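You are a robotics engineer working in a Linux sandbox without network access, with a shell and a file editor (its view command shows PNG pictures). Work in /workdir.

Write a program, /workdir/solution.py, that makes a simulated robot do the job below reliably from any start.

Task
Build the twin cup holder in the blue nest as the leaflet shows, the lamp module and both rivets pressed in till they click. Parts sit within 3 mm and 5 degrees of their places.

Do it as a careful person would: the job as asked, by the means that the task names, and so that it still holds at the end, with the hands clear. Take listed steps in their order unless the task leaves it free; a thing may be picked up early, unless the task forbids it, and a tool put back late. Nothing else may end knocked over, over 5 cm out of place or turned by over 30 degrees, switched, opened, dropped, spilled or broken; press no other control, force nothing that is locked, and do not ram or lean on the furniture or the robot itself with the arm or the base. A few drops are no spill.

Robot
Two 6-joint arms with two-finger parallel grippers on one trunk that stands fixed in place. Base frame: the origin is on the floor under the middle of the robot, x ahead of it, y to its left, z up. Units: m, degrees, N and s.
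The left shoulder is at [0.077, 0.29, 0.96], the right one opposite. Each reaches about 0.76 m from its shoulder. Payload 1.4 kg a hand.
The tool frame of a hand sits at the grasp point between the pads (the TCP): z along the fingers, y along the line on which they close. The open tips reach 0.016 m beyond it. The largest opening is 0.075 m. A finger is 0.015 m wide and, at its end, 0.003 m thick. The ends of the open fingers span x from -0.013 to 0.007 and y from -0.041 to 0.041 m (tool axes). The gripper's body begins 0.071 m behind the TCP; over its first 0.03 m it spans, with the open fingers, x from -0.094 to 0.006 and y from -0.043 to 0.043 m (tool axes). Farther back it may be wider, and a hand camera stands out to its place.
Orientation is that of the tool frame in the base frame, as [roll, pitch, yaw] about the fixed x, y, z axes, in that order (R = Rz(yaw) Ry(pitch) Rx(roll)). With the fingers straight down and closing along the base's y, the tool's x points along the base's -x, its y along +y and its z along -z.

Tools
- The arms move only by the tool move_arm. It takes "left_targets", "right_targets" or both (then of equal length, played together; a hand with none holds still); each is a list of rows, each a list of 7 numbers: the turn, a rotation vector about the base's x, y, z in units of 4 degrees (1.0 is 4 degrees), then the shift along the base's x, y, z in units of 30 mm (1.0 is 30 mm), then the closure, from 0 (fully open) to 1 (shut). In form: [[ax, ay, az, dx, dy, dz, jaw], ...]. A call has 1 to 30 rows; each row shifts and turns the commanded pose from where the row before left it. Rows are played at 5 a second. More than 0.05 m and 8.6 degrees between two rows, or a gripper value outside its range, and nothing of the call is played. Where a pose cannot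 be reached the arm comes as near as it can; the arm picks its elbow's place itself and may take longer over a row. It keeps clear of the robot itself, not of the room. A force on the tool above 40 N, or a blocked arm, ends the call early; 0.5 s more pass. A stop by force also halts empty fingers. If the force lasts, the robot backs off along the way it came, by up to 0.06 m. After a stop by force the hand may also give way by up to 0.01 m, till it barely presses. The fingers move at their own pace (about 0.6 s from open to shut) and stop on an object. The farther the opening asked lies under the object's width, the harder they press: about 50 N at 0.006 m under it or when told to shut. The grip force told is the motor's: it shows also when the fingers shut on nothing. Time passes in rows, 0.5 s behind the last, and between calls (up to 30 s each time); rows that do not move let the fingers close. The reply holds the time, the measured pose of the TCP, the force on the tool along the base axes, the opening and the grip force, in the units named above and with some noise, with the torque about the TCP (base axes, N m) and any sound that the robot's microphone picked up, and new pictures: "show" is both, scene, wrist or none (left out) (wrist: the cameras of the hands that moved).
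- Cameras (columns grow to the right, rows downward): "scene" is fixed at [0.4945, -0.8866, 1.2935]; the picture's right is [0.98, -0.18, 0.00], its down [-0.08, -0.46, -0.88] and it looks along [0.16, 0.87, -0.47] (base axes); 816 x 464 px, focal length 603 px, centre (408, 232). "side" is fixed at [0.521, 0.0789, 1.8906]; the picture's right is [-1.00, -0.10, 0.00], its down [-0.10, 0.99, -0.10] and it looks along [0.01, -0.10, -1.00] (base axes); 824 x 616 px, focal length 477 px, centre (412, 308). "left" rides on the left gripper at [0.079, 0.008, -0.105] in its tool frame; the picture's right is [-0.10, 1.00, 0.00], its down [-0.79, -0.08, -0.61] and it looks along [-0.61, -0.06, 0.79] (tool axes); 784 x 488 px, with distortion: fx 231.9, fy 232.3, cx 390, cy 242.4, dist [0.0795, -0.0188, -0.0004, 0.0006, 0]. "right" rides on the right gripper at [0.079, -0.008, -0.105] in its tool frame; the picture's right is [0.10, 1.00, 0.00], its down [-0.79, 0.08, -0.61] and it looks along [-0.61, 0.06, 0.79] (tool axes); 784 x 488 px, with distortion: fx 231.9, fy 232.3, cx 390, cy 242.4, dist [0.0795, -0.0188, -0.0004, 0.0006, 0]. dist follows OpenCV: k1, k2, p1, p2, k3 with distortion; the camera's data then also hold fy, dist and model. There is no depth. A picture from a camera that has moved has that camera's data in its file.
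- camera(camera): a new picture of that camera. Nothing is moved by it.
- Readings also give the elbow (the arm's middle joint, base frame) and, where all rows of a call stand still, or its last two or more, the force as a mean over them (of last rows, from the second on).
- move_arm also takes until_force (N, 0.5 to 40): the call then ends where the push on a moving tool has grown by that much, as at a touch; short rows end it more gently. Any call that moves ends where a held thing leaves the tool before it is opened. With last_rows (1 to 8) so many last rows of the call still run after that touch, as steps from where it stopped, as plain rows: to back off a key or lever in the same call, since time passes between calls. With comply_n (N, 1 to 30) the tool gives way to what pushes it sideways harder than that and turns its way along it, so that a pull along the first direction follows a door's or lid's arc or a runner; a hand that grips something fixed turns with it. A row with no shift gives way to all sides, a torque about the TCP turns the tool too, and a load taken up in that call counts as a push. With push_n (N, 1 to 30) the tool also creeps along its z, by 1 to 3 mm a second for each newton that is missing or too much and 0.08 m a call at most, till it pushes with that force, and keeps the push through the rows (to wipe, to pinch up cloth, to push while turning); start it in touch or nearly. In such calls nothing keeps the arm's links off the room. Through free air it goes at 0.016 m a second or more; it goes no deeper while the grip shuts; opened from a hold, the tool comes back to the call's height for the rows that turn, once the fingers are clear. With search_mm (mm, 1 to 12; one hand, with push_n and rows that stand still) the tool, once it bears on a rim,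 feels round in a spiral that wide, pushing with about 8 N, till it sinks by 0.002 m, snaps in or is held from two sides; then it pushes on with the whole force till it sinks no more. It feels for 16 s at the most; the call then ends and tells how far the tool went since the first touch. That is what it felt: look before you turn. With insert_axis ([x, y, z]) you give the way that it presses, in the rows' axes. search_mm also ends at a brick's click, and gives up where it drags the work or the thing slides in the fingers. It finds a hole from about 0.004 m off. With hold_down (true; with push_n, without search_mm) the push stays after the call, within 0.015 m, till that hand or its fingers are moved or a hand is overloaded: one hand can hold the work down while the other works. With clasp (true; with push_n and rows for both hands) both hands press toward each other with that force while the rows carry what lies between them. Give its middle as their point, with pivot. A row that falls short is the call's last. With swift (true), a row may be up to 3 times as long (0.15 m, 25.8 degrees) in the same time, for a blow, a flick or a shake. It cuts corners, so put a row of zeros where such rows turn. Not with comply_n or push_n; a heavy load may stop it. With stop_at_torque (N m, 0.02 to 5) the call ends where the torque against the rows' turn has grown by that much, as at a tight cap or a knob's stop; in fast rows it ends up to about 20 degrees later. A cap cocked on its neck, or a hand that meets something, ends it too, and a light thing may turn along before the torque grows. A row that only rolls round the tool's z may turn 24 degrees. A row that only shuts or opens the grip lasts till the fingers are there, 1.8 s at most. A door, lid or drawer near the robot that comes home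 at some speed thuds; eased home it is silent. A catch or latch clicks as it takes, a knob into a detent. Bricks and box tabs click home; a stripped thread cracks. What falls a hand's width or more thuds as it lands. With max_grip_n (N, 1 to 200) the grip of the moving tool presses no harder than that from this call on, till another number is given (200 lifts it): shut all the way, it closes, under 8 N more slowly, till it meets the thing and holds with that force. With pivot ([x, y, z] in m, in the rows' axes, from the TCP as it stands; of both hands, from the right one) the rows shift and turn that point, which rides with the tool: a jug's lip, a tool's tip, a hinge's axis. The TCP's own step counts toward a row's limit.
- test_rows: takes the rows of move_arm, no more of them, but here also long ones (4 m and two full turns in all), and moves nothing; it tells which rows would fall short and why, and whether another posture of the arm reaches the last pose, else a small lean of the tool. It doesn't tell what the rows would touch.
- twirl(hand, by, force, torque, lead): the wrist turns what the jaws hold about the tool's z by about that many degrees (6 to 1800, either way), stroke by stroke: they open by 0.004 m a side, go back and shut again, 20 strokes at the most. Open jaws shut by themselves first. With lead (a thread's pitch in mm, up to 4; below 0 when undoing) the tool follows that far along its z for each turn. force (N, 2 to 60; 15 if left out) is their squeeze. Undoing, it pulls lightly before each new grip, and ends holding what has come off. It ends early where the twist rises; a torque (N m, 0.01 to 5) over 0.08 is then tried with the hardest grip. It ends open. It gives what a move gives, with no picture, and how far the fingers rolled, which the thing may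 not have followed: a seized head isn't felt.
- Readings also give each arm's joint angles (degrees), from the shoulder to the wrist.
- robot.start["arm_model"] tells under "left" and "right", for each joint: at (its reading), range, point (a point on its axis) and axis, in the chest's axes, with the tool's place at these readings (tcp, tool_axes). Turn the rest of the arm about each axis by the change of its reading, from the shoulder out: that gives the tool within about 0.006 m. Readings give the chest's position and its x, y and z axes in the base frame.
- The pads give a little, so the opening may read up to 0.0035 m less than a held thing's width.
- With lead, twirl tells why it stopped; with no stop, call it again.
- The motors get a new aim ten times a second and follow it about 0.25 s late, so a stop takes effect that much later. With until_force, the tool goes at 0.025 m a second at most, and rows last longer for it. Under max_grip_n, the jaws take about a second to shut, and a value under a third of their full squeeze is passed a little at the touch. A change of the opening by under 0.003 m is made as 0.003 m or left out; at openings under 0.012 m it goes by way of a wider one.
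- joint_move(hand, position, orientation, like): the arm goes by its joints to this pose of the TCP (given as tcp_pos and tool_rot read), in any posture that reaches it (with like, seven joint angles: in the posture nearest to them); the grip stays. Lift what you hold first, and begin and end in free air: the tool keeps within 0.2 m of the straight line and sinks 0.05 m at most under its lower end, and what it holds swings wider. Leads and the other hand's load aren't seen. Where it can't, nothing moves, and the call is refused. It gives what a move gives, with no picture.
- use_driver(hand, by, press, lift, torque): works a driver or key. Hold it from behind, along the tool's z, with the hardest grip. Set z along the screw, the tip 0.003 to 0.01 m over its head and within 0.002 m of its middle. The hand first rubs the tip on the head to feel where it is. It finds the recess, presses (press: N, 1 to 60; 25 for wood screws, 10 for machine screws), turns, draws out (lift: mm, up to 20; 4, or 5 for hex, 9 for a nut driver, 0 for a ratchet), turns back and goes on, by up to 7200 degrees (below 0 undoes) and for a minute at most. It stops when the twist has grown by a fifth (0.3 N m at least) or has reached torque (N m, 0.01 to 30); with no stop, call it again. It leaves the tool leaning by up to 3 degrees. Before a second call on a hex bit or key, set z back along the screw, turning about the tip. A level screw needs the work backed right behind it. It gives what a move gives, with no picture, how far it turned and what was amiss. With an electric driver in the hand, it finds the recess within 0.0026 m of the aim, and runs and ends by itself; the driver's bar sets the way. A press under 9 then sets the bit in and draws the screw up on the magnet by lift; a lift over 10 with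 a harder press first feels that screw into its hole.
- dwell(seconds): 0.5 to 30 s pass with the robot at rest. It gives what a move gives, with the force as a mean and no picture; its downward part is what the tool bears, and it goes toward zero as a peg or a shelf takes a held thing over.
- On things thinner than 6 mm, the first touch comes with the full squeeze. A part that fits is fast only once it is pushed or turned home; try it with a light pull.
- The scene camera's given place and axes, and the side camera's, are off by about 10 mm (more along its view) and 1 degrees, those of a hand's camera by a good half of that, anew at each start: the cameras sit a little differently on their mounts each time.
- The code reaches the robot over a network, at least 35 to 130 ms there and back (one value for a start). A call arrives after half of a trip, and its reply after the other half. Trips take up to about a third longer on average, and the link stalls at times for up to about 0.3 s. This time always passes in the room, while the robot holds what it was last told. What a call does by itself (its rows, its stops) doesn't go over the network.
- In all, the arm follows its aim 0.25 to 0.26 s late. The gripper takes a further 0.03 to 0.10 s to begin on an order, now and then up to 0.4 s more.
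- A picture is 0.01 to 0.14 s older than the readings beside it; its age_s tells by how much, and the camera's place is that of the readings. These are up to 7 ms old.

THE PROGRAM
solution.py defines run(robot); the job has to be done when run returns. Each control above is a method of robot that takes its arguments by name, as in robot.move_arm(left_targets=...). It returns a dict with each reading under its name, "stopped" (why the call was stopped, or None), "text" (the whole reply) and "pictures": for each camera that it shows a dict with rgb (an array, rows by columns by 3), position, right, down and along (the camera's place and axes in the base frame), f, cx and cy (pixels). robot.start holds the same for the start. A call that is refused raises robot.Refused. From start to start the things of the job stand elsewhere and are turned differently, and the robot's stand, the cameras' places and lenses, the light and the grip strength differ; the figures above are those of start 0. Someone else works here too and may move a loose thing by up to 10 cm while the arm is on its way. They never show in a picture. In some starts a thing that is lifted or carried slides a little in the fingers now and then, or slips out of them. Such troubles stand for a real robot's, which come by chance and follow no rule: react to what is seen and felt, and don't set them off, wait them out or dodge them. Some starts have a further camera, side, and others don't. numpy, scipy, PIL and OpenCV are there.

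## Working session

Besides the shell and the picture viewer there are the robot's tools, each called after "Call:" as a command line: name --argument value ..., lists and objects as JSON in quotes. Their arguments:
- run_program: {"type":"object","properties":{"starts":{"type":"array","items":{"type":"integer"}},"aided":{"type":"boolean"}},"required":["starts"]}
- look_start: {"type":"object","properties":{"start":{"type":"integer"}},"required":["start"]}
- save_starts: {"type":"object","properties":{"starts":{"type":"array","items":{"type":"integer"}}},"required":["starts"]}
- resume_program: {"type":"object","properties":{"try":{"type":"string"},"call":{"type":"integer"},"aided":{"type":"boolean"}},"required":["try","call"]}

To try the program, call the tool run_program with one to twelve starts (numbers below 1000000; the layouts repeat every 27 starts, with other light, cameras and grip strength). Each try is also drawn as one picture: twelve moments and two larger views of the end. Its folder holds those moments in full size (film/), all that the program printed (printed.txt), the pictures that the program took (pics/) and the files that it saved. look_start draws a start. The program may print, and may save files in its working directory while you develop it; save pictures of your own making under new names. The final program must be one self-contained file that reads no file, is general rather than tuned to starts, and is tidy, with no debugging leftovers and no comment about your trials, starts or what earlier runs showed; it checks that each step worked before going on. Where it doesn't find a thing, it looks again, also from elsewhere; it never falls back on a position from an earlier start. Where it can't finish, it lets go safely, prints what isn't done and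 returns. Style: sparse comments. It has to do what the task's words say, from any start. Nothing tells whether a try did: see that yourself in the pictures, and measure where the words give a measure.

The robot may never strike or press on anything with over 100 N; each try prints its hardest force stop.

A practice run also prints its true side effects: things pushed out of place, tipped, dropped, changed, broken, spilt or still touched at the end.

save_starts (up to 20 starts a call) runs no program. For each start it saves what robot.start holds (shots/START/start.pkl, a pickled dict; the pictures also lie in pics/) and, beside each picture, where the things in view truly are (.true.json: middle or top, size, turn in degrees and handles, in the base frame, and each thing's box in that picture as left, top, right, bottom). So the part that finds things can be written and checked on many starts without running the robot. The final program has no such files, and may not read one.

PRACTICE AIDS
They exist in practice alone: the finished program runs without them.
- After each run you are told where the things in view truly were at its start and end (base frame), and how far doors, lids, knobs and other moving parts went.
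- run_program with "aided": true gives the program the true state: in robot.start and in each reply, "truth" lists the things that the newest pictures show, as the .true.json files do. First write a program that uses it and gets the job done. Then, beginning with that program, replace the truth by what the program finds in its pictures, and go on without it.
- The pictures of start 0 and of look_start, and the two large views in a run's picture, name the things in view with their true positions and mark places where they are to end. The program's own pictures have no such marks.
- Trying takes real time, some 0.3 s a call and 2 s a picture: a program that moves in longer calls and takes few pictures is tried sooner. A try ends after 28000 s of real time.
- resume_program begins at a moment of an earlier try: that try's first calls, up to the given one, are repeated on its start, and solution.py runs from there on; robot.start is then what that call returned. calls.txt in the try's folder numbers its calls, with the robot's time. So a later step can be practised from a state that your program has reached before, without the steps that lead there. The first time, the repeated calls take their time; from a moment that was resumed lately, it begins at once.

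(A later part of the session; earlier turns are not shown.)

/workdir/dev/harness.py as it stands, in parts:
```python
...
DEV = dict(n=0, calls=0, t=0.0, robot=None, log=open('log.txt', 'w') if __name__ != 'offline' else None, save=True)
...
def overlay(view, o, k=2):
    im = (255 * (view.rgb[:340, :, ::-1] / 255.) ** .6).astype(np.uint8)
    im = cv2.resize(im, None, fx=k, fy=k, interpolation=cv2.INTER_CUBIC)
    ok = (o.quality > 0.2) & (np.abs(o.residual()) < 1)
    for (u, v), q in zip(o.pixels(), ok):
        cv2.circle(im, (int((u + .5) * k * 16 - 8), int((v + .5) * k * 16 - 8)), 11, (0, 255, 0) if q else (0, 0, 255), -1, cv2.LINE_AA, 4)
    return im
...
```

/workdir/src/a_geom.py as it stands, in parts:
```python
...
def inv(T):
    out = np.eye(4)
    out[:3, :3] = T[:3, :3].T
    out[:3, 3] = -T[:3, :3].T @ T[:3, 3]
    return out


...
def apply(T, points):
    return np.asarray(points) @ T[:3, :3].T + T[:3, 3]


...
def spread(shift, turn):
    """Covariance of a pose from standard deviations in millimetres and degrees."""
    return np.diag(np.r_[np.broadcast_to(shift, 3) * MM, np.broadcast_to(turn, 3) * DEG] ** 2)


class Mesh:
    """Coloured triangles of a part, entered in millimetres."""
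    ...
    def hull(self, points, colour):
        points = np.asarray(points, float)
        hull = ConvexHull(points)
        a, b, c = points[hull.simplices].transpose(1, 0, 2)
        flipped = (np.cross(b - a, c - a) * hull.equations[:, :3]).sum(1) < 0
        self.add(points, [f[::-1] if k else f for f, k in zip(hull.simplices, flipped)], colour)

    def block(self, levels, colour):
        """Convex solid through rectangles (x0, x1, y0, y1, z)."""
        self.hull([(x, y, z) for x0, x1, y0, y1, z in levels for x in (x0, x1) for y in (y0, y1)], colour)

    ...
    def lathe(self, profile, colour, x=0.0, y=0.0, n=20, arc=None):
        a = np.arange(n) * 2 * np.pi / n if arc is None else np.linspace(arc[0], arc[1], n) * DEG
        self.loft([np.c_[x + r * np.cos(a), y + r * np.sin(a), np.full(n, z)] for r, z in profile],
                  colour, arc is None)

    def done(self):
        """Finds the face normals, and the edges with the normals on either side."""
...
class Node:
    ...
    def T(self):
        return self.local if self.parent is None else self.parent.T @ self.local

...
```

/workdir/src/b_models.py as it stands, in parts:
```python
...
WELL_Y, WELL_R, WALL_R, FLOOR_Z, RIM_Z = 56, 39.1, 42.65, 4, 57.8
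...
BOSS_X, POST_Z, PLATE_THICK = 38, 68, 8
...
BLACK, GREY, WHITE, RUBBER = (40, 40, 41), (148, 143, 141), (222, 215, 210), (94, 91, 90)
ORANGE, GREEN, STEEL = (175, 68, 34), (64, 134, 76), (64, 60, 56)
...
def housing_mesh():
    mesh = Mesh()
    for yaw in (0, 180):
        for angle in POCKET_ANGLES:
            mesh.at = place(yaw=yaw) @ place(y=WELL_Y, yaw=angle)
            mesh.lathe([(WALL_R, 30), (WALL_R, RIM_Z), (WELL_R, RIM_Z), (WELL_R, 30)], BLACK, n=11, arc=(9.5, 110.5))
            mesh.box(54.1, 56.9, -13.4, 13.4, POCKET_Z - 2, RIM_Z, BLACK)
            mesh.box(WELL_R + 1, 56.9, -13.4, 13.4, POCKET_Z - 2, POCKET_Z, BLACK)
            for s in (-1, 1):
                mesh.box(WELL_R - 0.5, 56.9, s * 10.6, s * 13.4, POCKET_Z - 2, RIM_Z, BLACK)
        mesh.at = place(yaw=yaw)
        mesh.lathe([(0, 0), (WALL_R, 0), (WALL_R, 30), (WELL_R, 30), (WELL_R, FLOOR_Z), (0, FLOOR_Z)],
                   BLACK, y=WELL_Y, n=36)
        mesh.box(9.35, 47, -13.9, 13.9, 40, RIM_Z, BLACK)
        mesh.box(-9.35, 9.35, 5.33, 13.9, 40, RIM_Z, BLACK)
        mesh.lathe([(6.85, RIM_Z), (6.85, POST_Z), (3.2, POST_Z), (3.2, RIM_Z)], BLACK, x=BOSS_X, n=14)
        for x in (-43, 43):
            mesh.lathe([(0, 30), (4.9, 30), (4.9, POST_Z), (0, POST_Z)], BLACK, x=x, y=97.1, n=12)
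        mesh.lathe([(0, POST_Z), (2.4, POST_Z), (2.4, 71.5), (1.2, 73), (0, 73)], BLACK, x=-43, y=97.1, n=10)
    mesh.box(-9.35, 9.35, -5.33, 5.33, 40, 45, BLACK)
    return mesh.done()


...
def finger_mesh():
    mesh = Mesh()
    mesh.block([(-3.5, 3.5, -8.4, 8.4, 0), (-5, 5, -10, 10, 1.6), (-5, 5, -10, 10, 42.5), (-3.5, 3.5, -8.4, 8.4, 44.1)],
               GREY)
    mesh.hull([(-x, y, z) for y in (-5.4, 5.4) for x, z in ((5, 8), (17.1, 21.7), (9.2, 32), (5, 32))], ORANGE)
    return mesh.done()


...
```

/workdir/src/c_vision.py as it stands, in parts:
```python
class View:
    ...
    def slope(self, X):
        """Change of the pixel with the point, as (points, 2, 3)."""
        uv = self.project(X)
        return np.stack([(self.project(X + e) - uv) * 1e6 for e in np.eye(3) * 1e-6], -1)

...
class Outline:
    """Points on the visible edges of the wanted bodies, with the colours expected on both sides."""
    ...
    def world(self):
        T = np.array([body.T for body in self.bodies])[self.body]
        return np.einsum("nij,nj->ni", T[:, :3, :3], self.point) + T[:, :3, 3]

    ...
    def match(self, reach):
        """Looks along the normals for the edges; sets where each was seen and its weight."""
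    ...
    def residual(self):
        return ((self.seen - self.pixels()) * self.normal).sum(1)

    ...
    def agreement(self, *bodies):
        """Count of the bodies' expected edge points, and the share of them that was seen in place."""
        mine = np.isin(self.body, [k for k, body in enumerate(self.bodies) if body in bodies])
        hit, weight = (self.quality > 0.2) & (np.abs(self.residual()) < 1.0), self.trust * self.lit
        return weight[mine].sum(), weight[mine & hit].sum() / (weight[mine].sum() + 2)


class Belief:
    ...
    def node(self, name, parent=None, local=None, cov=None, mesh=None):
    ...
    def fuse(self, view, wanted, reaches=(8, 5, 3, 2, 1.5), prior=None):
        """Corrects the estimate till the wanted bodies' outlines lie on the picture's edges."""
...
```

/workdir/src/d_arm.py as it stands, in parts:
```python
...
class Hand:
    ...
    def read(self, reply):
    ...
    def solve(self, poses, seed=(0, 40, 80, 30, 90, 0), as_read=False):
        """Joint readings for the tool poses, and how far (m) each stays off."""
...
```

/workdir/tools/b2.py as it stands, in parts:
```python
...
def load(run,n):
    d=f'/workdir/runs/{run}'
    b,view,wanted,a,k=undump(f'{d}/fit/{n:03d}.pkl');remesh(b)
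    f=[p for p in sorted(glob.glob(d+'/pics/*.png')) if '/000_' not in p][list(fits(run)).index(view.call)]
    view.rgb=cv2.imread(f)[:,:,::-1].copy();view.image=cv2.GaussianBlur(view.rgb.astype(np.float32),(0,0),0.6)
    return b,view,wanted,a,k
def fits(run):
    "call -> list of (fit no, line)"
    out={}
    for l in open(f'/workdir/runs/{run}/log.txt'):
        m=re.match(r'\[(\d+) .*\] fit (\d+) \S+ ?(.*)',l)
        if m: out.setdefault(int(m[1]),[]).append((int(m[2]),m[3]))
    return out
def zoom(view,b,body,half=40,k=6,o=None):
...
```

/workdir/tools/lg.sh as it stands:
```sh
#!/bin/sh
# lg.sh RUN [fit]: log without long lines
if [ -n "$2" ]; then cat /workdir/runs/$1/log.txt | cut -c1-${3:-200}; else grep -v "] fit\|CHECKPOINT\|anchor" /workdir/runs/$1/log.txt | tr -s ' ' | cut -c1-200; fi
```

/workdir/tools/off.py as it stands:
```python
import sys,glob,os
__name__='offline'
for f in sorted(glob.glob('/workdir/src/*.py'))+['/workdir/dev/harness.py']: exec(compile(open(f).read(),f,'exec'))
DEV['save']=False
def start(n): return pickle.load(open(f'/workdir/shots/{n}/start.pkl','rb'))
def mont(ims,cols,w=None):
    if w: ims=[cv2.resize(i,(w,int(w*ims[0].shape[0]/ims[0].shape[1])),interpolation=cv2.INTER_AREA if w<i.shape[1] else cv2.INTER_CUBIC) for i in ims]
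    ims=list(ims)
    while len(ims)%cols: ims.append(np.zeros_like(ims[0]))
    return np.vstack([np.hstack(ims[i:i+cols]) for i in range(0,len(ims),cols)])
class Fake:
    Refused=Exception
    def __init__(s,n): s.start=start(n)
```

```bash
cd /workdir && grep -n -A32 "def return_nest" old/src_021/g_job.py | cut -c1-170; tools/lg.sh 021_start5 | sed 's/\([0-9]\.[0-9][0-9]\)[0-9]*/\1/g' | grep slide | tail -12 | cut -c1-170
```

```text
206:    def return_nest(self):
207-        """Pushes the nest back to where it stood, with the shut fingertips of both hands on its front face."""
208-        tips = {hand: grip_pose((-NEST_X - 3, hand.side * 62, 5.5, -hand.side * 8, 0), 44) for hand in self.hands}
209-        back = {hand: place(-12) @ tips[hand] for hand in self.hands}
210-        for hand in self.hands:
211-            hand.open_to(0)
212-            hand.travel(raised(self.nest.T @ place(-25) @ tips[hand], 110))
213-        for hand in self.hands:
214-            self.look(hand, self.nest)
215-        for hand in self.hands:
216-            hand.slide(raised(self.nest.T @ back[hand], 50))
217-            hand.settle(raised(self.nest.T @ back[hand], 20))
218-        for hand in self.hands:
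219-            self.look(hand, self.nest)
220-        for hand in self.hands:
221-            hand.settle(self.nest.T @ back[hand])
222-        self.play()
223-        for hand in self.hands:
224-            say('tips', tw(inv(self.nest.T @ back[hand]) @ hand.tool.T))
225-            hand.slide(self.nest.T @ tips[hand], 5)
226-        self.play()
227-        push, goal = {hand: 3.5 for hand in self.hands}, self.home @ place(-5)
228-        for _ in range(20):
229-            here = self.nest.T
230-            way = (goal - here)[:3, 3]
231-            say('push', tw(here), list(push.values()), [h.last - h.q for h in self.hands], np.array([h.tool.T[2, 3]*1000 for h in self.hands]), [h.force for h in self
232-            if way[0] < 6 * MM:
233-                break
234-            target = towards(here, goal, 25, abs(yaw_of(inv(here) @ goal)) * 25 * MM / norm(way))
235-            for hand in self.hands:
236-                q = hand.solve([target @ tips[hand]], hand.q)[0][0]
237-                hand.bear(q, push[hand] * (unit(way) - [0, 0, 0.3]), 6)
238-            self.play()
```

```bash
cd /workdir && for s in 4 11; do echo "== $s"; tools/lg.sh 022_start$s | sed 's/\([0-9]\.[0-9][0-9]\)[0-9]*/\1/g' | awk '/LOST|BLOCK/{n++} {a[NR]=$0} n==1&&!d{for(i=NR-5;i<=NR;i++)print a[i];d=NR} d&&NR>d&&NR<d+3' | cut -c1-170; done; echo == 8;  tools/lg.sh 022_start8 | sed 's/\([0-9]\.[0-9][0-9]\)[0-9]*/\1/g' | grep -E "^\[(12[0-9]|13[0-9])" | cut -c1-170
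```

```text
== 4
[27 59s] fetch miss 4.73 [ 0.31 0.45 0.11 -0.49 0.43 0.34]
[28 62s] fetch miss 2.45 [ 0.28 0.23 0.26 -0.51 0.44 0.42]
[29 64s] fetch miss 3.56 [ 0.38 0.12 0.03 -0.35 0.49 0.44]
[30 67s] fetch miss 0.68 [ 0.38 0.1 0.09 -0.34 0.53 0.5 ]
[31 68s] at part [-7.83 -1.15 -7.16 0.08 -0.84 0.01]
[31 68s] BLOCKED
[34 73s] INSTALL housing left 3.88 (0, 0, 38, 0, 37) 31.0 0.0 0.0
[36 76s] fetch miss 24.34 [ 0.31 0.5 0.52 -0.71 0.49 0.49]
== 11
[86 203s] gap 18.7
[88 212s] place miss 1.03 [-0.71 0.63 39.6 -0.23 0.28 -0.31] [ 0.33 0.81 0.22 -0.38 0.72 0.41] grip [-4.66 0.05 -2.6 0.26 9.54 0.03]
[89 215s] place miss 0.64 [ 0.39 0.34 39.31 0.02 0.21 -0.18] [ 0.32 0.8 0.3 -0.44 0.68 0.44] grip [-4.8 0.06 -2.4 0.36 9.78 0.08]
[90 217s] plunged [21.26 8.11 26.11 1.67 -4.63 1.14]
[91 220s] shaken [ 8.64 3.65 29.54 0.52 -1.47 0.15]
[92 221s] LOST housing
[95 229s] nest at [437.37 -0.91 740. 0. 0. -1.41]
[97 240s] place miss 1.53 [ 0.86 -1.15 39.64 -0.13 0.25 0.23] [ 0.29 0.55 0.8 -0.77 0.54 0.31] grip [-5.04 0.06 -2.03 0.56 9.9 0.19]
== 8
[120 307s] place miss 1.65 [ 0.66 -1.81 35.75 -0.24 -0.21 0.13] [ 0.22 0.61 0.32 -0.54 0.69 0.55] grip [ 0.5 -0.02 0.3 0.05 -0.01 -0.09]
[121 310s] place miss 0.81 [-0.87 -0.08 38.7 0.13 -0.04 -0.23] [ 0.2 0.51 0.45 -0.62 0.67 0.4 ] grip [ 0.51 -0.01 0.22 0.07 -0.16 -0.15]
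[122 312s] plunged [-0.6 0.33 1.67 0.53 0.07 -0.2 ]
[123 316s] shaken [ 0.39 0.76 1.1 0.14 -0.03 -0.03]
[124 316s] seen [ 0.17 -0.33 0.76 -0.15 -0.1 0.01]
[126 321s] RESULT finger [-0.2 -0.2 1.1 0.32 0.8 0.44] 60.22 0.76
[126 321s] INSTALL finger right 2.0 (0, 0, 36, -90, 10) 16.0 0.0 0.0
[128 327s] fetch miss 27.84 [ 0.29 0.82 0.26 -0.51 0.59 0.57]
[129 330s] fetch miss 0.72 [ 0.25 0.86 0.29 -0.59 0.57 0.41]
[130 332s] at part [ 0.33 0.62 -0.81 0.04 -0.07 0.47]
[131 333s] gap 8.7
[134 345s] place miss 2.11 [ 0.53 1.98 36.06 -0.19 0.15 -0.26] [ 0.28 0.64 0.05 -0.37 0.5 0.39] grip [ 1.71 -0.29 -2.1 0.88 -0.3 -0.08]
[135 348s] place miss 0.91 [ 0.01 -0.68 42.56 -0.38 -0.03 -0.11] [ 0.32 0.87 0.24 -0.43 0.63 0.31] grip [ 2.04 -0.32 -2.58 0.91 -0.25 -0.07]
[136 350s] plunged [ 0.62 -1.63 34.4 -1.39 0.31 0.09]
[137 354s] shaken [-1.45 -1.75 36.06 -0.49 0.06 0.07]
[138 355s] seen [-0.19 -2.2 36.25 -0.5 0.16 0.17]
```

```bash
cd /workdir && tools/lg.sh 022_start8 fit 110 | grep -E "^\[(12[89]|13[0-8]) " | grep fit; tools/lg.sh 022_start4 fit 110 | grep -E "^\[(2[5-9]|3[0-8]) " | grep "fit" ; cat tools/tc.py | head -20
```

```text
[128 327s] fit 117 0.3s tray:210/0.82/3.9 ring:211/0.72/3.0 rivet:11/0.77/2.9 finger:76/0.75/2.8 finger:78/0.7
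[129 330s] fit 118 0.3s tray:200/0.81/0.6 ring:199/0.71/0.4 finger:92/0.61/0.3 finger:97/0.79/0.3 plate:349/0.
[133 342s] fit 119 0.1s finger:90/0.48/0.4
[133 342s] fit 120 0.1s finger:95/0.58/6.7
[133 342s] fit 121 0.4s nest:141/0.19/1.9 mat:6/0.70/1.9 finger:33/0.88/1.4 finger:25/0.52/2.4 housing:716/0.8
[134 345s] fit 122 0.1s finger:88/0.68/1.2
[134 345s] fit 123 0.3s nest:182/0.16/0.4 finger:16/0.66/0.4 finger:25/0.50/0.4 housing:652/0.81/0.4 mat:65/0.
[135 348s] fit 124 0.1s finger:91/0.68/0.6
[135 348s] fit 125 0.4s nest:154/0.18/0.6 mat:5/0.74/0.6 finger:21/0.75/0.6 finger:25/0.52/0.6 housing:704/0.8
[138 355s] fit 126 0.1s finger:86/0.72/0.3
[138 355s] fit 127 0.3s nest:155/0.19/0.9 mat:3/0.62/0.9 finger:19/0.82/0.8 finger:26/0.51/0.9 housing:696/0.8
[26 56s] fit 22 0.6s tray:7/0.73/4.2 housing:874/0.88/4.2
[27 59s] fit 23 0.4s tray:21/0.87/0.4 housing:832/0.83/0.4
[28 62s] fit 24 0.3s tray:18/0.87/0.3 housing:825/0.83/0.3
[29 64s] fit 25 0.3s tray:20/0.88/0.2 housing:794/0.82/0.2
[30 67s] fit 26 0.3s tray:18/0.82/0.1 housing:892/0.81/0.1
[36 76s] fit 27 0.5s tray:11/0.80/2.4 housing:837/0.87/2.4
[37 79s] fit 28 0.4s tray:19/0.88/0.5 housing:803/0.83/0.5
[38 82s] fit 29 0.4s tray:18/0.77/0.7 housing:841/0.83/0.7
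# tc.py RUN from to names...
import sys,json,numpy as np
for l in open(f'/workdir/runs/{sys.argv[1]}/truth.txt'):
    call,things=json.loads(l)
    if int(sys.argv[2])<=call<=int(sys.argv[3]): print(call,' | '.join('%s %s %s %s'%(t['name'].split()[-1],(np.array(t['centre'])*1000).round().astype(int),t['yaw']+90,t['tilt']) for t in things if any(n in t['name'] for n in sys.argv[4:])))
```

```bash
cd /workdir && python3 tools/tc.py 022_start8 126 139 finger | cut -c1-230; python3 tools/tc.py 022_start4 24 38 housing; python3 - <<'E'
exec(open('/workdir/tools/b2.py').read())
DEV['log']=open('/dev/null','w')
ims=[]
for run,n in (('022_start8',118),('022_start8',119),('022_start8',120),('022_start8',124),('022_start8',126),('022_start4',26)):
    b,view,wanted,a,k=load(run,n);b.fuse(view,wanted,*a,**k)
    w=[w for w in wanted if w.name in('finger','housing')][0]
    ims.append(zoom(view,b,w,half=55 if n>100 else 110,k=4 if n>100 else 2))
cv2.imwrite('v/m.png',mont(ims[:6],3,440))
E
```

```text
126 finger [485 110 794] -29.0 0 | finger [411 109 794] 211.0 0 | finger [447 172 794] 91.0 0 | finger [ 447 -137  774] 6.0 0 | finger [ 453 -192  774] 6.0 0 | finger [450 -24 794] -89.0 0
127 finger [485 110 794] -29.0 0 | finger [411 109 794] 211.0 0 | finger [447 172 794] 91.0 0 | finger [ 447 -137  774] 6.0 0 | finger [ 453 -192  774] 6.0 0 | finger [450 -24 794] -89.0 0
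128 finger [485 110 794] -29.0 0 | finger [411 109 794] 211.0 0 | finger [447 172 794] 91.0 0 | finger [ 447 -137  774] 6.0 0 | finger [ 453 -192  774] 6.0 0 | finger [450 -24 794] -89.0 0
129 finger [485 110 794] -29.0 0 | finger [411 109 794] 211.0 0 | finger [447 172 794] 91.0 0 | finger [ 447 -137  774] 6.0 0 | finger [ 453 -192  774] 6.0 0 | finger [450 -24 794] -89.0 0
130 finger [485 110 794] -29.0 0 | finger [411 109 794] 211.0 0 | finger [447 172 794] 91.0 0 | finger [ 447 -137  774] 6.0 0 | finger [ 453 -192  774] 6.0 0 | finger [450 -24 794] -89.0 0
131 finger [485 110 794] -29.0 0 | finger [411 109 794] 211.0 0 | finger [447 172 794] 91.0 0 | finger [ 447 -137  774] 6.0 0 | finger [ 453 -192  774] 6.0 2 | finger [450 -24 794] -89.0 0
132 finger [485 110 794] -29.0 0 | finger [411 109 794] 211.0 0 | finger [447 172 794] 91.0 0 | finger [ 447 -137  774] 6.0 0 | finger [412  34 871] 149.0 3 | finger [450 -24 794] -89.0 0
133 finger [485 110 794] -29.0 0 | finger [411 109 794] 211.0 0 | finger [447 172 794] 91.0 0 | finger [ 447 -137  774] 6.0 0 | finger [414  39 853] 150.0 1 | finger [450 -24 794] -89.0 0
134 finger [485 110 794] -29.0 0 | finger [411 109 794] 211.0 0 | finger [447 172 794] 91.0 0 | finger [ 447 -137  774] 6.0 0 | finger [412  40 828] 150.0 1 | finger [450 -24 794] -89.0 0
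135 finger [485 110 794] -29.0 0 | finger [411 109 794] 211.0 0 | finger [447 172 794] 91.0 0 | finger [ 447 -137  774] 6.0 0 | finger [414  42 834] 151.0 0 | finger [450 -24 794] -89.0 0
136 finger [485 110 794] -29.0 0 | finger [411 109 794] 211.0 0 | finger [447 172 794] 91.0 0 | finger [ 447 -137  774] 6.0 0 | finger [414  43 828] 151.0 1 | finger [450 -24 794] -89.0 0
137 finger [485 110 794] -29.0 0 | finger [411 109 794] 211.0 0 | finger [447 172 794] 91.0 0 | finger [ 447 -137  774] 6.0 0 | finger [415  44 828] 151.0 0 | finger [450 -24 794] -89.0 0
138 finger [485 110 794] -29.0 0 | finger [411 109 794] 211.0 0 | finger [447 172 794] 91.0 0 | finger [ 447 -137  774] 6.0 0 | finger [415  44 828] 151.0 0 | finger [450 -24 794] -89.0 0
139 finger [485 110 794] -29.0 0 | finger [411 109 794] 211.0 0 | finger [447 172 794] 91.0 0 | finger [ 447 -137  774] 6.0 0 | finger [412  41 846] 151.0 1 | finger [450 -24 794] -89.0 0
24 housing [640 299 798] 2.0 0
25 housing [640 299 798] 2.0 0
26 housing [640 299 798] 2.0 0
27 housing [640 299 798] 2.0 0
28 housing [640 299 798] 2.0 0
29 housing [640 299 798] 2.0 0
30 housing [640 299 798] 2.0 0
31 housing [640 299 798] 2.0 0
32 housing [640 299 798] 2.0 0
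33 housing [640 299 798] 2.0 0
34 housing [640 299 798] 2.0 0
35 housing [640 299 798] 2.0 0
36 housing [640 299 798] 2.0 0
37 housing [640 299 798] 2.0 0
38 housing [640 299 798] 2.0 0
```

View /workdir/v/m.png

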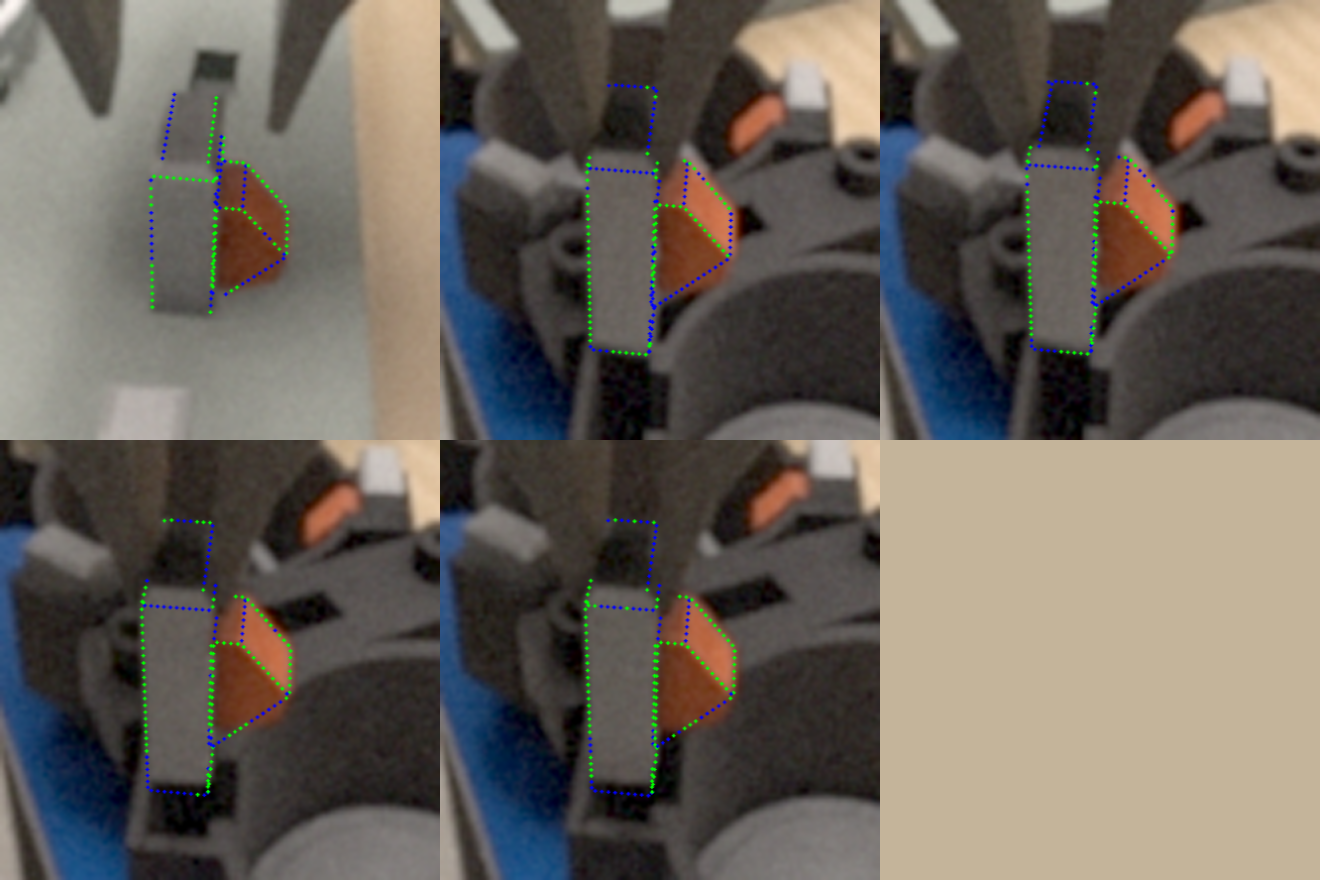

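```bash
cd /workdir && python3 - <<'E'
import re,glob,numpy as np
for d in sorted(glob.glob('runs/02[12]_*')):
    out=[];name=None;first=False
    for l in open(d+'/log.txt'):
        m=re.search(r'INSTALL (\w+) (\w+)',l)
        if m: name=m[1];first=True
        m=re.search(r'grip \[(.*)\]',l)
        if m:
            g=np.array(m[1].split(),float)
            if first: out.append([name,g])
            else: out[-1][1]=g if abs(g[[0,2]]).max()>abs(out[-1][1][[0,2]]).max() else out[-1][1]
            first=False
    print(d[5:],len(out),' '.join('%s(%.1f,%.1f,%.1f°)'%(n,g[0],g[2],g[4]) for n,g in out if np.hypot(g[0],g[2])>1.2 or abs(g[4])>2.5))
E
tools/lg.sh 022_start4 | sed 's/\([0-9]\.[0-9][0-9]\)[0-9]*/\1/g' | grep -E "^\[(3[4-9]|4[0-6]) " | cut -c1-150
```

```text
021_start11 0 
021_start3 0 
021_start4 2 
021_start5 15 mat(-1.2,1.9,-0.9°) mat(-1.2,2.1,-0.6°) plate(-1.4,0.6,-0.0°)
021_start6 15 mat(-1.0,2.0,-0.5°) mat(-1.3,1.6,-1.1°) rivet(-1.0,1.0,-0.4°)
021_start7 0 
021_start8 1 
021_start9 15 plate(-1.7,0.2,-0.8°)
022_start11 6 mat(-0.8,1.3,-0.3°) finger(-5.1,-1.9,10.1°)
022_start12 6 housing(1.3,-0.5,-2.1°) mat(-1.1,1.8,-0.7°) mat(-1.5,1.4,-1.1°)
022_start13 10 mat(-1.3,1.0,-1.3°) mat(-1.1,2.1,-0.9°)
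022_start14 6 mat(-0.9,1.1,-1.1°) mat(-0.9,1.8,-0.6°) finger(1.2,-2.0,2.1°)
022_start3 6 mat(-0.8,1.4,-0.6°) mat(-1.0,1.6,-0.3°) finger(4.6,0.2,-7.1°)
022_start4 7 finger(0.9,-1.0,-2.6°) finger(2.9,3.3,-2.2°)
022_start7 15 housing(1.4,0.0,0.6°) mat(-0.7,1.1,-0.5°)
022_start8 9 housing(-2.0,0.8,-0.3°) mat(-0.6,1.2,-0.2°) finger(3.0,-3.7,0.0°)
[34 73s] INSTALL housing left 3.88 (0, 0, 38, 0, 37) 31.0 0.0 0.0
[36 76s] fetch miss 24.34 [ 0.31 0.5 0.52 -0.71 0.49 0.49]
[37 79s] fetch miss 2.23 [ 0.26 0.49 0.31 -0.69 0.36 0.41]
[38 82s] fetch miss 2.07 [ 0.35 0.39 0.34 -0.6 0.5 0.41]
[39 84s] fetch miss 3.39 [ 0.39 0.28 -0.02 -0.18 0.74 0.52]
[40 87s] fetch miss 0.61 [ 0.37 0.2 0.17 -0.39 0.7 0.51]
[41 89s] at part [-6.3 -0.74 -5.31 0.05 -0.77 -0.01]
[41 89s] BLOCKED
[44 93s] INSTALL housing left 3.88 (0, 0, 38, 0, 37) 31.0 0.0 0.0
[46 96s] fetch miss 20.09 [ 0.3 0.29 0.07 -0.42 0.5 0.36]
```

```bash
cd /workdir && tools/lg.sh 022_start4 | sed 's/\([0-9]\.[0-9][0-9]\)[0-9]*/\1/g' | grep -E "^\[(4[6-9]|5[0-9]|6[0-4]) " | cut -c1-150; grep -h "at part" runs/02[12]*/log.txt | wc -l; for d in runs/02[12]*; do grep -A8 "INSTALL housing" $d/log.txt | grep -m1 INSTALL | cut -d' ' -f4- | sed 's/\([0-9]\.[0-9][0-9]\)[0-9]*/\1/g' | tr '\n' ' '; awk '/INSTALL housing/{f=1} f&&/at part/{print;exit}' $d/log.txt; done; python3 - <<'E'
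exec(open('/workdir/tools/b2.py').read())
DEV['log']=open('/dev/null','w')
ims=[]
for run,n in (('022_start4',26),('022_start7',[v[0][0] for k,v in fits('022_start7').items() if 'tray' in v[0][1] and 'housing' in v[0][1] and k>25][1])):
    b,view,wanted,a,k=load(run,n);o=b.fuse(view,wanted,*a,**k)
    ims.append(overlay(view,o)[::-1,::-1][:,350:1250])
cv2.imwrite('v/m.png',mont(ims,2,750))
E
```

```text
[46 96s] fetch miss 20.09 [ 0.3 0.29 0.07 -0.42 0.5 0.36]
[47 99s] fetch miss 0.98 [ 0.31 0.22 0.12 -0.36 0.53 0.38]
[48 101s] at part [-6.51 -1.09 -6.24 0.19 -0.93 0.05]
[48 101s] BLOCKED
[51 106s] INSTALL housing left 3.88 (0, 0, 38, 0, 37) 31.0 0.0 0.0
[54 110s] fetch miss 24.73 [ 0.3 0.59 0.45 -0.69 0.57 0.58]
[55 112s] fetch miss 0.86 [ 0.29 0.56 0.53 -0.76 0.54 0.48]
[56 114s] at part [-3.78 -1.19 -2.89 -0.01 -0.37 -0.26]
[57 116s] gap 35.8
[60 126s] place miss 1.29 [-0.65 0.98 12.8 0.09 0.09 0.09] [ 0.35 0.22 -0.04 -1.31 0.91 0.23] grip [ 0.28 -0.05 0.1 0.03 -0.06 -0.05]
[61 128s] place miss 1.19 [ 0.16 -0.61 15.7 -0.01 -0.03 -0.36] [ 0.35 0.26 -0.04 -1.27 0.96 0.39] grip [ 0.28 -0.04 0.09 0.04 -0.05 -0.06]
[62 131s] place miss 0.73 [ 0.4 0.54 15.3 0.11 -0.06 -0.05] [ 0.37 0.25 -0.02 -1.27 0.95 0.46] grip [ 0.27 -0.04 0.08 0.04 -0.08 -0.07]
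[63 133s] plunged [ 0.16 -0.17 3.2 0.18 -0.38 -0. ]
[64 136s] shaken [-1.07 0.17 0.5 0.2 0.02 0.01]
139
housing left 2.75 (0, 0, 38, 0, 37) 22.0 0.0 0.0 [21 46s] at part [-0.61 -0.24 -0.08 -0.17 -0.16 -0.27]
housing left 4.13 (0, 0, 38, 0, 37) 31.0 0.0 0.0 [27 59s] at part [-2.19 -0.13 -1.78 -0.07 -0.45 -0.12]
housing left 4.25 (0, 0, 38, 0, 37) 34.0 0.0 0.0 [26 59s] at part [-4.67 -1.63 -4.27  0.02 -0.28 -0.13]
housing left 4.17 (0, 0, 38, 0, 37) 31.0 0.0 0.0 [25 53s] at part [-3.89 -0.15 -3.64  0.03 -0.4  -0.05]
housing left 5.37 (0, 0, 38, 0, 37) 43.0 0.0 0.0 housing left 5.44 (0, 0, 38, 0, 37) 43.0 0.0 0.0 [24 51s] at part [-2.   -0.03 -0.99 -0.04 -0.2   0.06]
housing left 4.25 (0, 0, 38, 0, 37) 34.0 0.0 0.0 [27 60s] at part [-1.18 -1.23  0.34  0.07  0.01 -0.26]
housing left 2.84 (0, 0, 38, 0, 37) 22.0 0.0 0.0 [23 48s] at part [-1.   -0.25 -1.53  0.05  0.02 -0.17]
housing left 5.75 (0, 0, 38, 0, 37) 46.0 0.0 0.0 [28 61s] at part [-0.75 -1.41 -0.79 -0.05 -0.01 -0.03]
housing left 5.52 (0, 0, 38, 0, 37) 43.0 0.0 0.0 [28 64s] at part [-2.38 -1.04 -2.92  0.09 -0.2   0.01]
housing left 4.25 (0, 0, 38, 0, 37) 34.0 0.0 0.0 [26 63s] at part [-0.92  0.56 -0.34  0.02  0.23 -0.12]
housing left 5.82 (0, 0, 38, 0, 37) 43.0 0.0 0.0 [27 58s] at part [-5.16  0.74 -3.03 -0.23 -0.36 -0.13]
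housing left 3.99 (0, 0, 38, 0, 37) 31.0 0.0 0.0 [31 68s] at part [-7.83 -1.15 -7.16  0.08 -0.84  0.01]
housing left 5.37 (0, 0, 38, 0, 37) 43.0 0.0 0.0 [30 72s] at part [-0.93 -0.58  0.56 -0.08  0.29 -0.08]
housing left 5.45 (0, 0, 38, 0, 37) 43.0 0.0 0.0 [26 60s] at part [-0.59 -1.21  0.39  0.15  0.26 -0.18]
```

View /workdir/v/m.png

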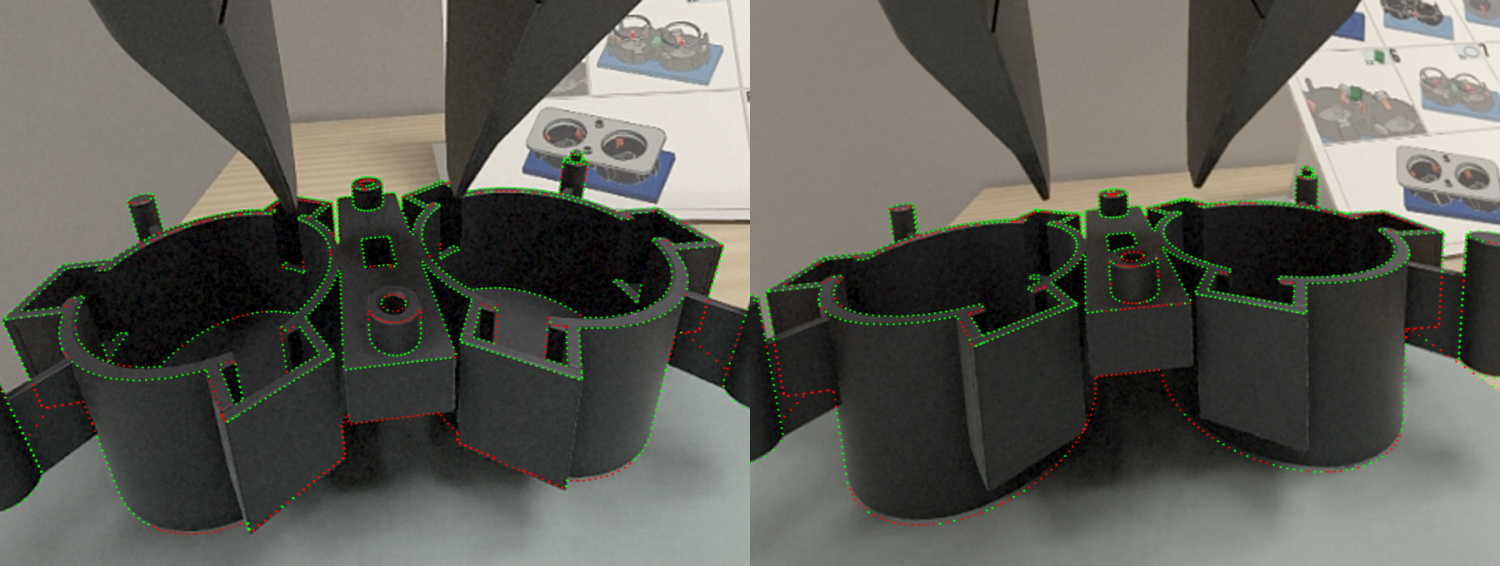

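```bash
cd /workdir && cat > /tmp/ff.py <<'E'
exec(open('/workdir/tools/b2.py').read())
DEV['log']=open('/dev/null','w')
from scipy.optimize import least_squares
def fm(p):
    nx,z1,z2,z0,x3,z3,nw,top,t,w=p
    mesh=Mesh()
    mesh.block([(-t+1.5,t-1.5,-w+1.6,w-1.6,0),(-t,t,-w,w,1.6),(-t,t,-w,w,top-1.6),(-t+1.5,t-1.5,-w+1.6,w-1.6,top)],GREY)
    mesh.hull([(-x,y,z) for y in(-nw,nw) for x,z in((t,z0),(nx,z1),(nx,z2),(x3,z3),(t,z3))],ORANGE)
    return mesh.done()
p=np.array([17.1,16.4,21.7,8,9.2,32,5.4,44.1,5,10.])
cases=[]
for run in('022_start7','022_start13','022_start8','022_start12','022_start14'):
    for call,fs in fits(run).items():
        n,line=fs[0]
        if call>(200 if run=='022_start7' else 125 if run in('022_start8','022_start13') else 92): continue
        if re.match(r'finger:\S+\s*$',line) or ('finger' in line and call>40 and call%2):
            b,view,wanted,a,k=load(run,n);b.fuse(view,wanted,*a,**k)
            view.rgb=None
            ws=[w for w in wanted if w.name=='finger']
            cases.append((b,view,ws))
print(len(cases))
for it,reach in enumerate((4,3,2,2,1.5)):
    M=fm(p);dV=[]
    for k in range(len(p)):
        q=p.copy();q[k]+=.01;dV.append((fm(q).V-M.V)/.01)
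    dV=np.array(dV);H=np.eye(len(p))*1;g=np.zeros(len(p));sh=[]
    for b,view,ws in cases:
        for w in b.bodies:
            if w.name=='finger': w.mesh=M
        for w in ws:
            o=Outline(view,b.bodies,[w],gap=2)
            if len(o.point)<40: continue
            o.match(reach);r=o.residual();c=view.node.T;sh.append(o.agreement(w)[1])
            push=np.einsum("ni,nij->nj",o.normal,view.slope(apply(inv(c),o.world())))@c[:3,:3].T@w.T[:3,:3]
            a_,b_,t=o.source.T;d=dV[:,a_.astype(int)]*(1-t)[:,None]+dV[:,b_.astype(int)]*t[:,None]
            Jp=np.einsum('knj,nj->nk',d,push);Jx=np.c_[push,np.cross(o.point,push)]
            W=o.quality*o.trust/(1+(r/(0.4*reach))**2)**2
            Hx=Jx.T@(Jx*W[:,None])+np.linalg.inv(spread(0.25,0.5));Hpx=Jp.T@(Jx*W[:,None])
            H+=Jp.T@(Jp*W[:,None])-Hpx@np.linalg.solve(Hx,Hpx.T);g+=Jp.T@(W*r)-Hpx@np.linalg.solve(Hx,Jx.T@(W*r))
    p=p+np.linalg.solve(H,g);print(reach,p,np.mean(sh).round(3),np.sqrt(np.diag(np.linalg.inv(H))))
E
python3 /tmp/ff.py
```

```text
109
4 [17.15 16.29 21.16  9.19  9.3  31.84  5.47 44.09  5.05  9.99] 0.734 [0.03 0.11 0.07 0.23 0.07 0.07 0.02 0.05 0.01 0.02]
3 [17.17 16.24 21.07  9.73  9.33 31.81  5.48 44.11  5.05  9.99] 0.743 [0.03 0.11 0.07 0.22 0.07 0.07 0.02 0.05 0.01 0.02]
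2 [17.19 16.24 21.06  9.96  9.34 31.83  5.48 44.13  5.05  9.99] 0.744 [0.04 0.12 0.08 0.23 0.07 0.08 0.02 0.06 0.01 0.02]
2 [17.2  16.23 21.06 10.15  9.33 31.84  5.49 44.14  5.05  9.99] 0.744 [0.04 0.12 0.08 0.22 0.07 0.08 0.02 0.06 0.01 0.02]
1.5 [17.21 16.23 21.07 10.27  9.33 31.85  5.48 44.14  5.04 10.  ] 0.746 [0.04 0.13 0.08 0.24 0.08 0.08 0.03 0.06 0.01 0.02]
```

```bash
cd /workdir && tools/lg.sh 021_start5 | sed 's/np.float64//g; s/array//g; s/\([0-9]\.[0-9]\)[0-9]*/\1/g' | grep push | head -3 | cut -c1-60; grep push runs/021_start5/log.txt | sed 's/.*\] \[array/[array/' | head -8 | tr -s ' '; grep push runs/021_start6/log.txt | sed 's/.*\] \[array/[array/' | head -5 | tr -s ' '
```

```text
[273 657s] push [446.7 -17.8 740. 0. 0. -1.1] [3.5, 3.5] [([
[274 659s] push [456.8 -15.9 740. 0. 0. -1.1 ] [(3.9), (4.3)
[275 661s] push [465.9 -14.8 740. 0. 0. -0.9] [(4.5), (5.2)]
[array([-3.7, 2.5, 1. ]), array([-3.3, -1. , 0.3])]
[array([-7.7, 2.2, 1.1]), array([-9.4, -2.5, 4.2])]
[array([-8.7, 2.3, 3. ]), array([-11.8, -5.3, 4.9])]
[array([-7.6, 1. , 2.9]), array([-10.8, -3.6, 6.5])]
[array([-8.5, 2.9, 2.9]), array([-11. , -4.7, 5. ])]
[array([-10.1, 2.7, 3.7]), array([-10.5, -4.7, 5.3])]
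[array([-10.8, 3.8, 5.7]), array([-11. , -3.4, 6.9])]
[array([-5.5, 3.1, 1.7]), array([-5.2, -2.7, 2.2])]
[array([-1.7, 2.5, 3.3]), array([-4.4, -2.5, 4.3])]
[array([-6. , 3.1, 2.4]), array([-6.3, -1.7, 3.5])]
[array([-7.9, 2.8, 2.8]), array([-8.3, -2.7, 4.9])]
[array([-12.4, 3.8, 4. ]), array([-5.5, -1.1, 1.7])]
[array([-12.3, 3.7, 6.1]), array([-10.1, -3.5, 4.5])]
```

```bash
cd /workdir && python3 - <<'E'
import re
def sub(f,a,b):
    s=open(f).read();assert s.count(a)==1,(f,a,s.count(a));open(f,'w').write(s.replace(a,b))
sub('src/b_models.py',"""    mesh.hull([(-x, y, z) for y in (-5.4, 5.4) for x, z in ((5, 8), (17.1, 21.7), (9.2, 32), (5, 32))], ORANGE)
""","""    nose = ((5, 10.3), (17.2, 16.2), (17.2, 21.1), (9.3, 31.9), (5, 31.9))
    mesh.hull([(-x, y, z) for y in (-5.5, 5.5) for x, z in nose], ORANGE)
""")
sub('src/b_models.py',"""            mesh.lathe([(0, 30), (4.9, 30), (4.9, POST_Z), (0, POST_Z)], BLACK, x=x, y=97.1, n=12)
""","""            mesh.lathe([(0, 30), (4.9, 30), (4.9, POST_Z), (0, POST_Z)], BLACK, x=x, y=97.1, n=12)
            mesh.hull([(x * t + s * np.sign(x), WELL_Y + 41.1 * t - s, z) for t in (0.7, 0.95) for s in (-1.1, 1.1)
                       for z in (RIB0, RIB1)], BLACK)
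""")
E
cat > /tmp/rib.py <<'E'
exec(open('/workdir/tools/b2.py').read())
DEV['log']=open('/dev/null','w')
RIB0,RIB1=30,50
C=[]
for run,n in (('022_start4',26),('022_start4',22),('022_start7',22),('022_start14',99),('022_start8',22)):
    b,view,wanted,a,k=load(run,n);o=b.fuse(view,wanted,*a,**k);C.append((b,view))
for RIB0,RIB1 in [(30,z) for z in (46,48,50,52,54,56)]+[(z,52) for z in (22,24,26,28,32,34)]:
    M=housing_mesh();out=[]
    for b,view in C:
        h=[w for w in b.bodies if w.name=='housing'][0];h.mesh=M
        o=Outline(view,b.bodies,[h]);o.match(1.5);out.append(o.agreement(h)[1])
    print(RIB0,RIB1,np.array(out)*100)
E
python3 /tmp/rib.py
```

```text
30 46 [80.95 88.58 27.92 83.51 68.56]
30 48 [80.98 88.54 27.71 83.46 68.56]
30 50 [81.04 88.54 27.87 83.56 68.56]
30 52 [80.59 88.04 27.81 83.23 68.56]
30 54 [80.52 87.2  27.6  82.9  68.56]
30 56 [82.21 89.18 27.76 84.69 68.56]
22 52 [78.22 86.22 26.58 82.16 68.56]
24 52 [78.36 86.24 28.39 82.25 68.56]
26 52 [78.58 86.41 26.15 82.46 68.56]
28 52 [78.89 86.51 26.37 82.75 68.56]
32 52 [79.08 86.61 27.21 83.11 68.56]
34 52 [80.02 87.41 27.21 83.06 68.56]
```

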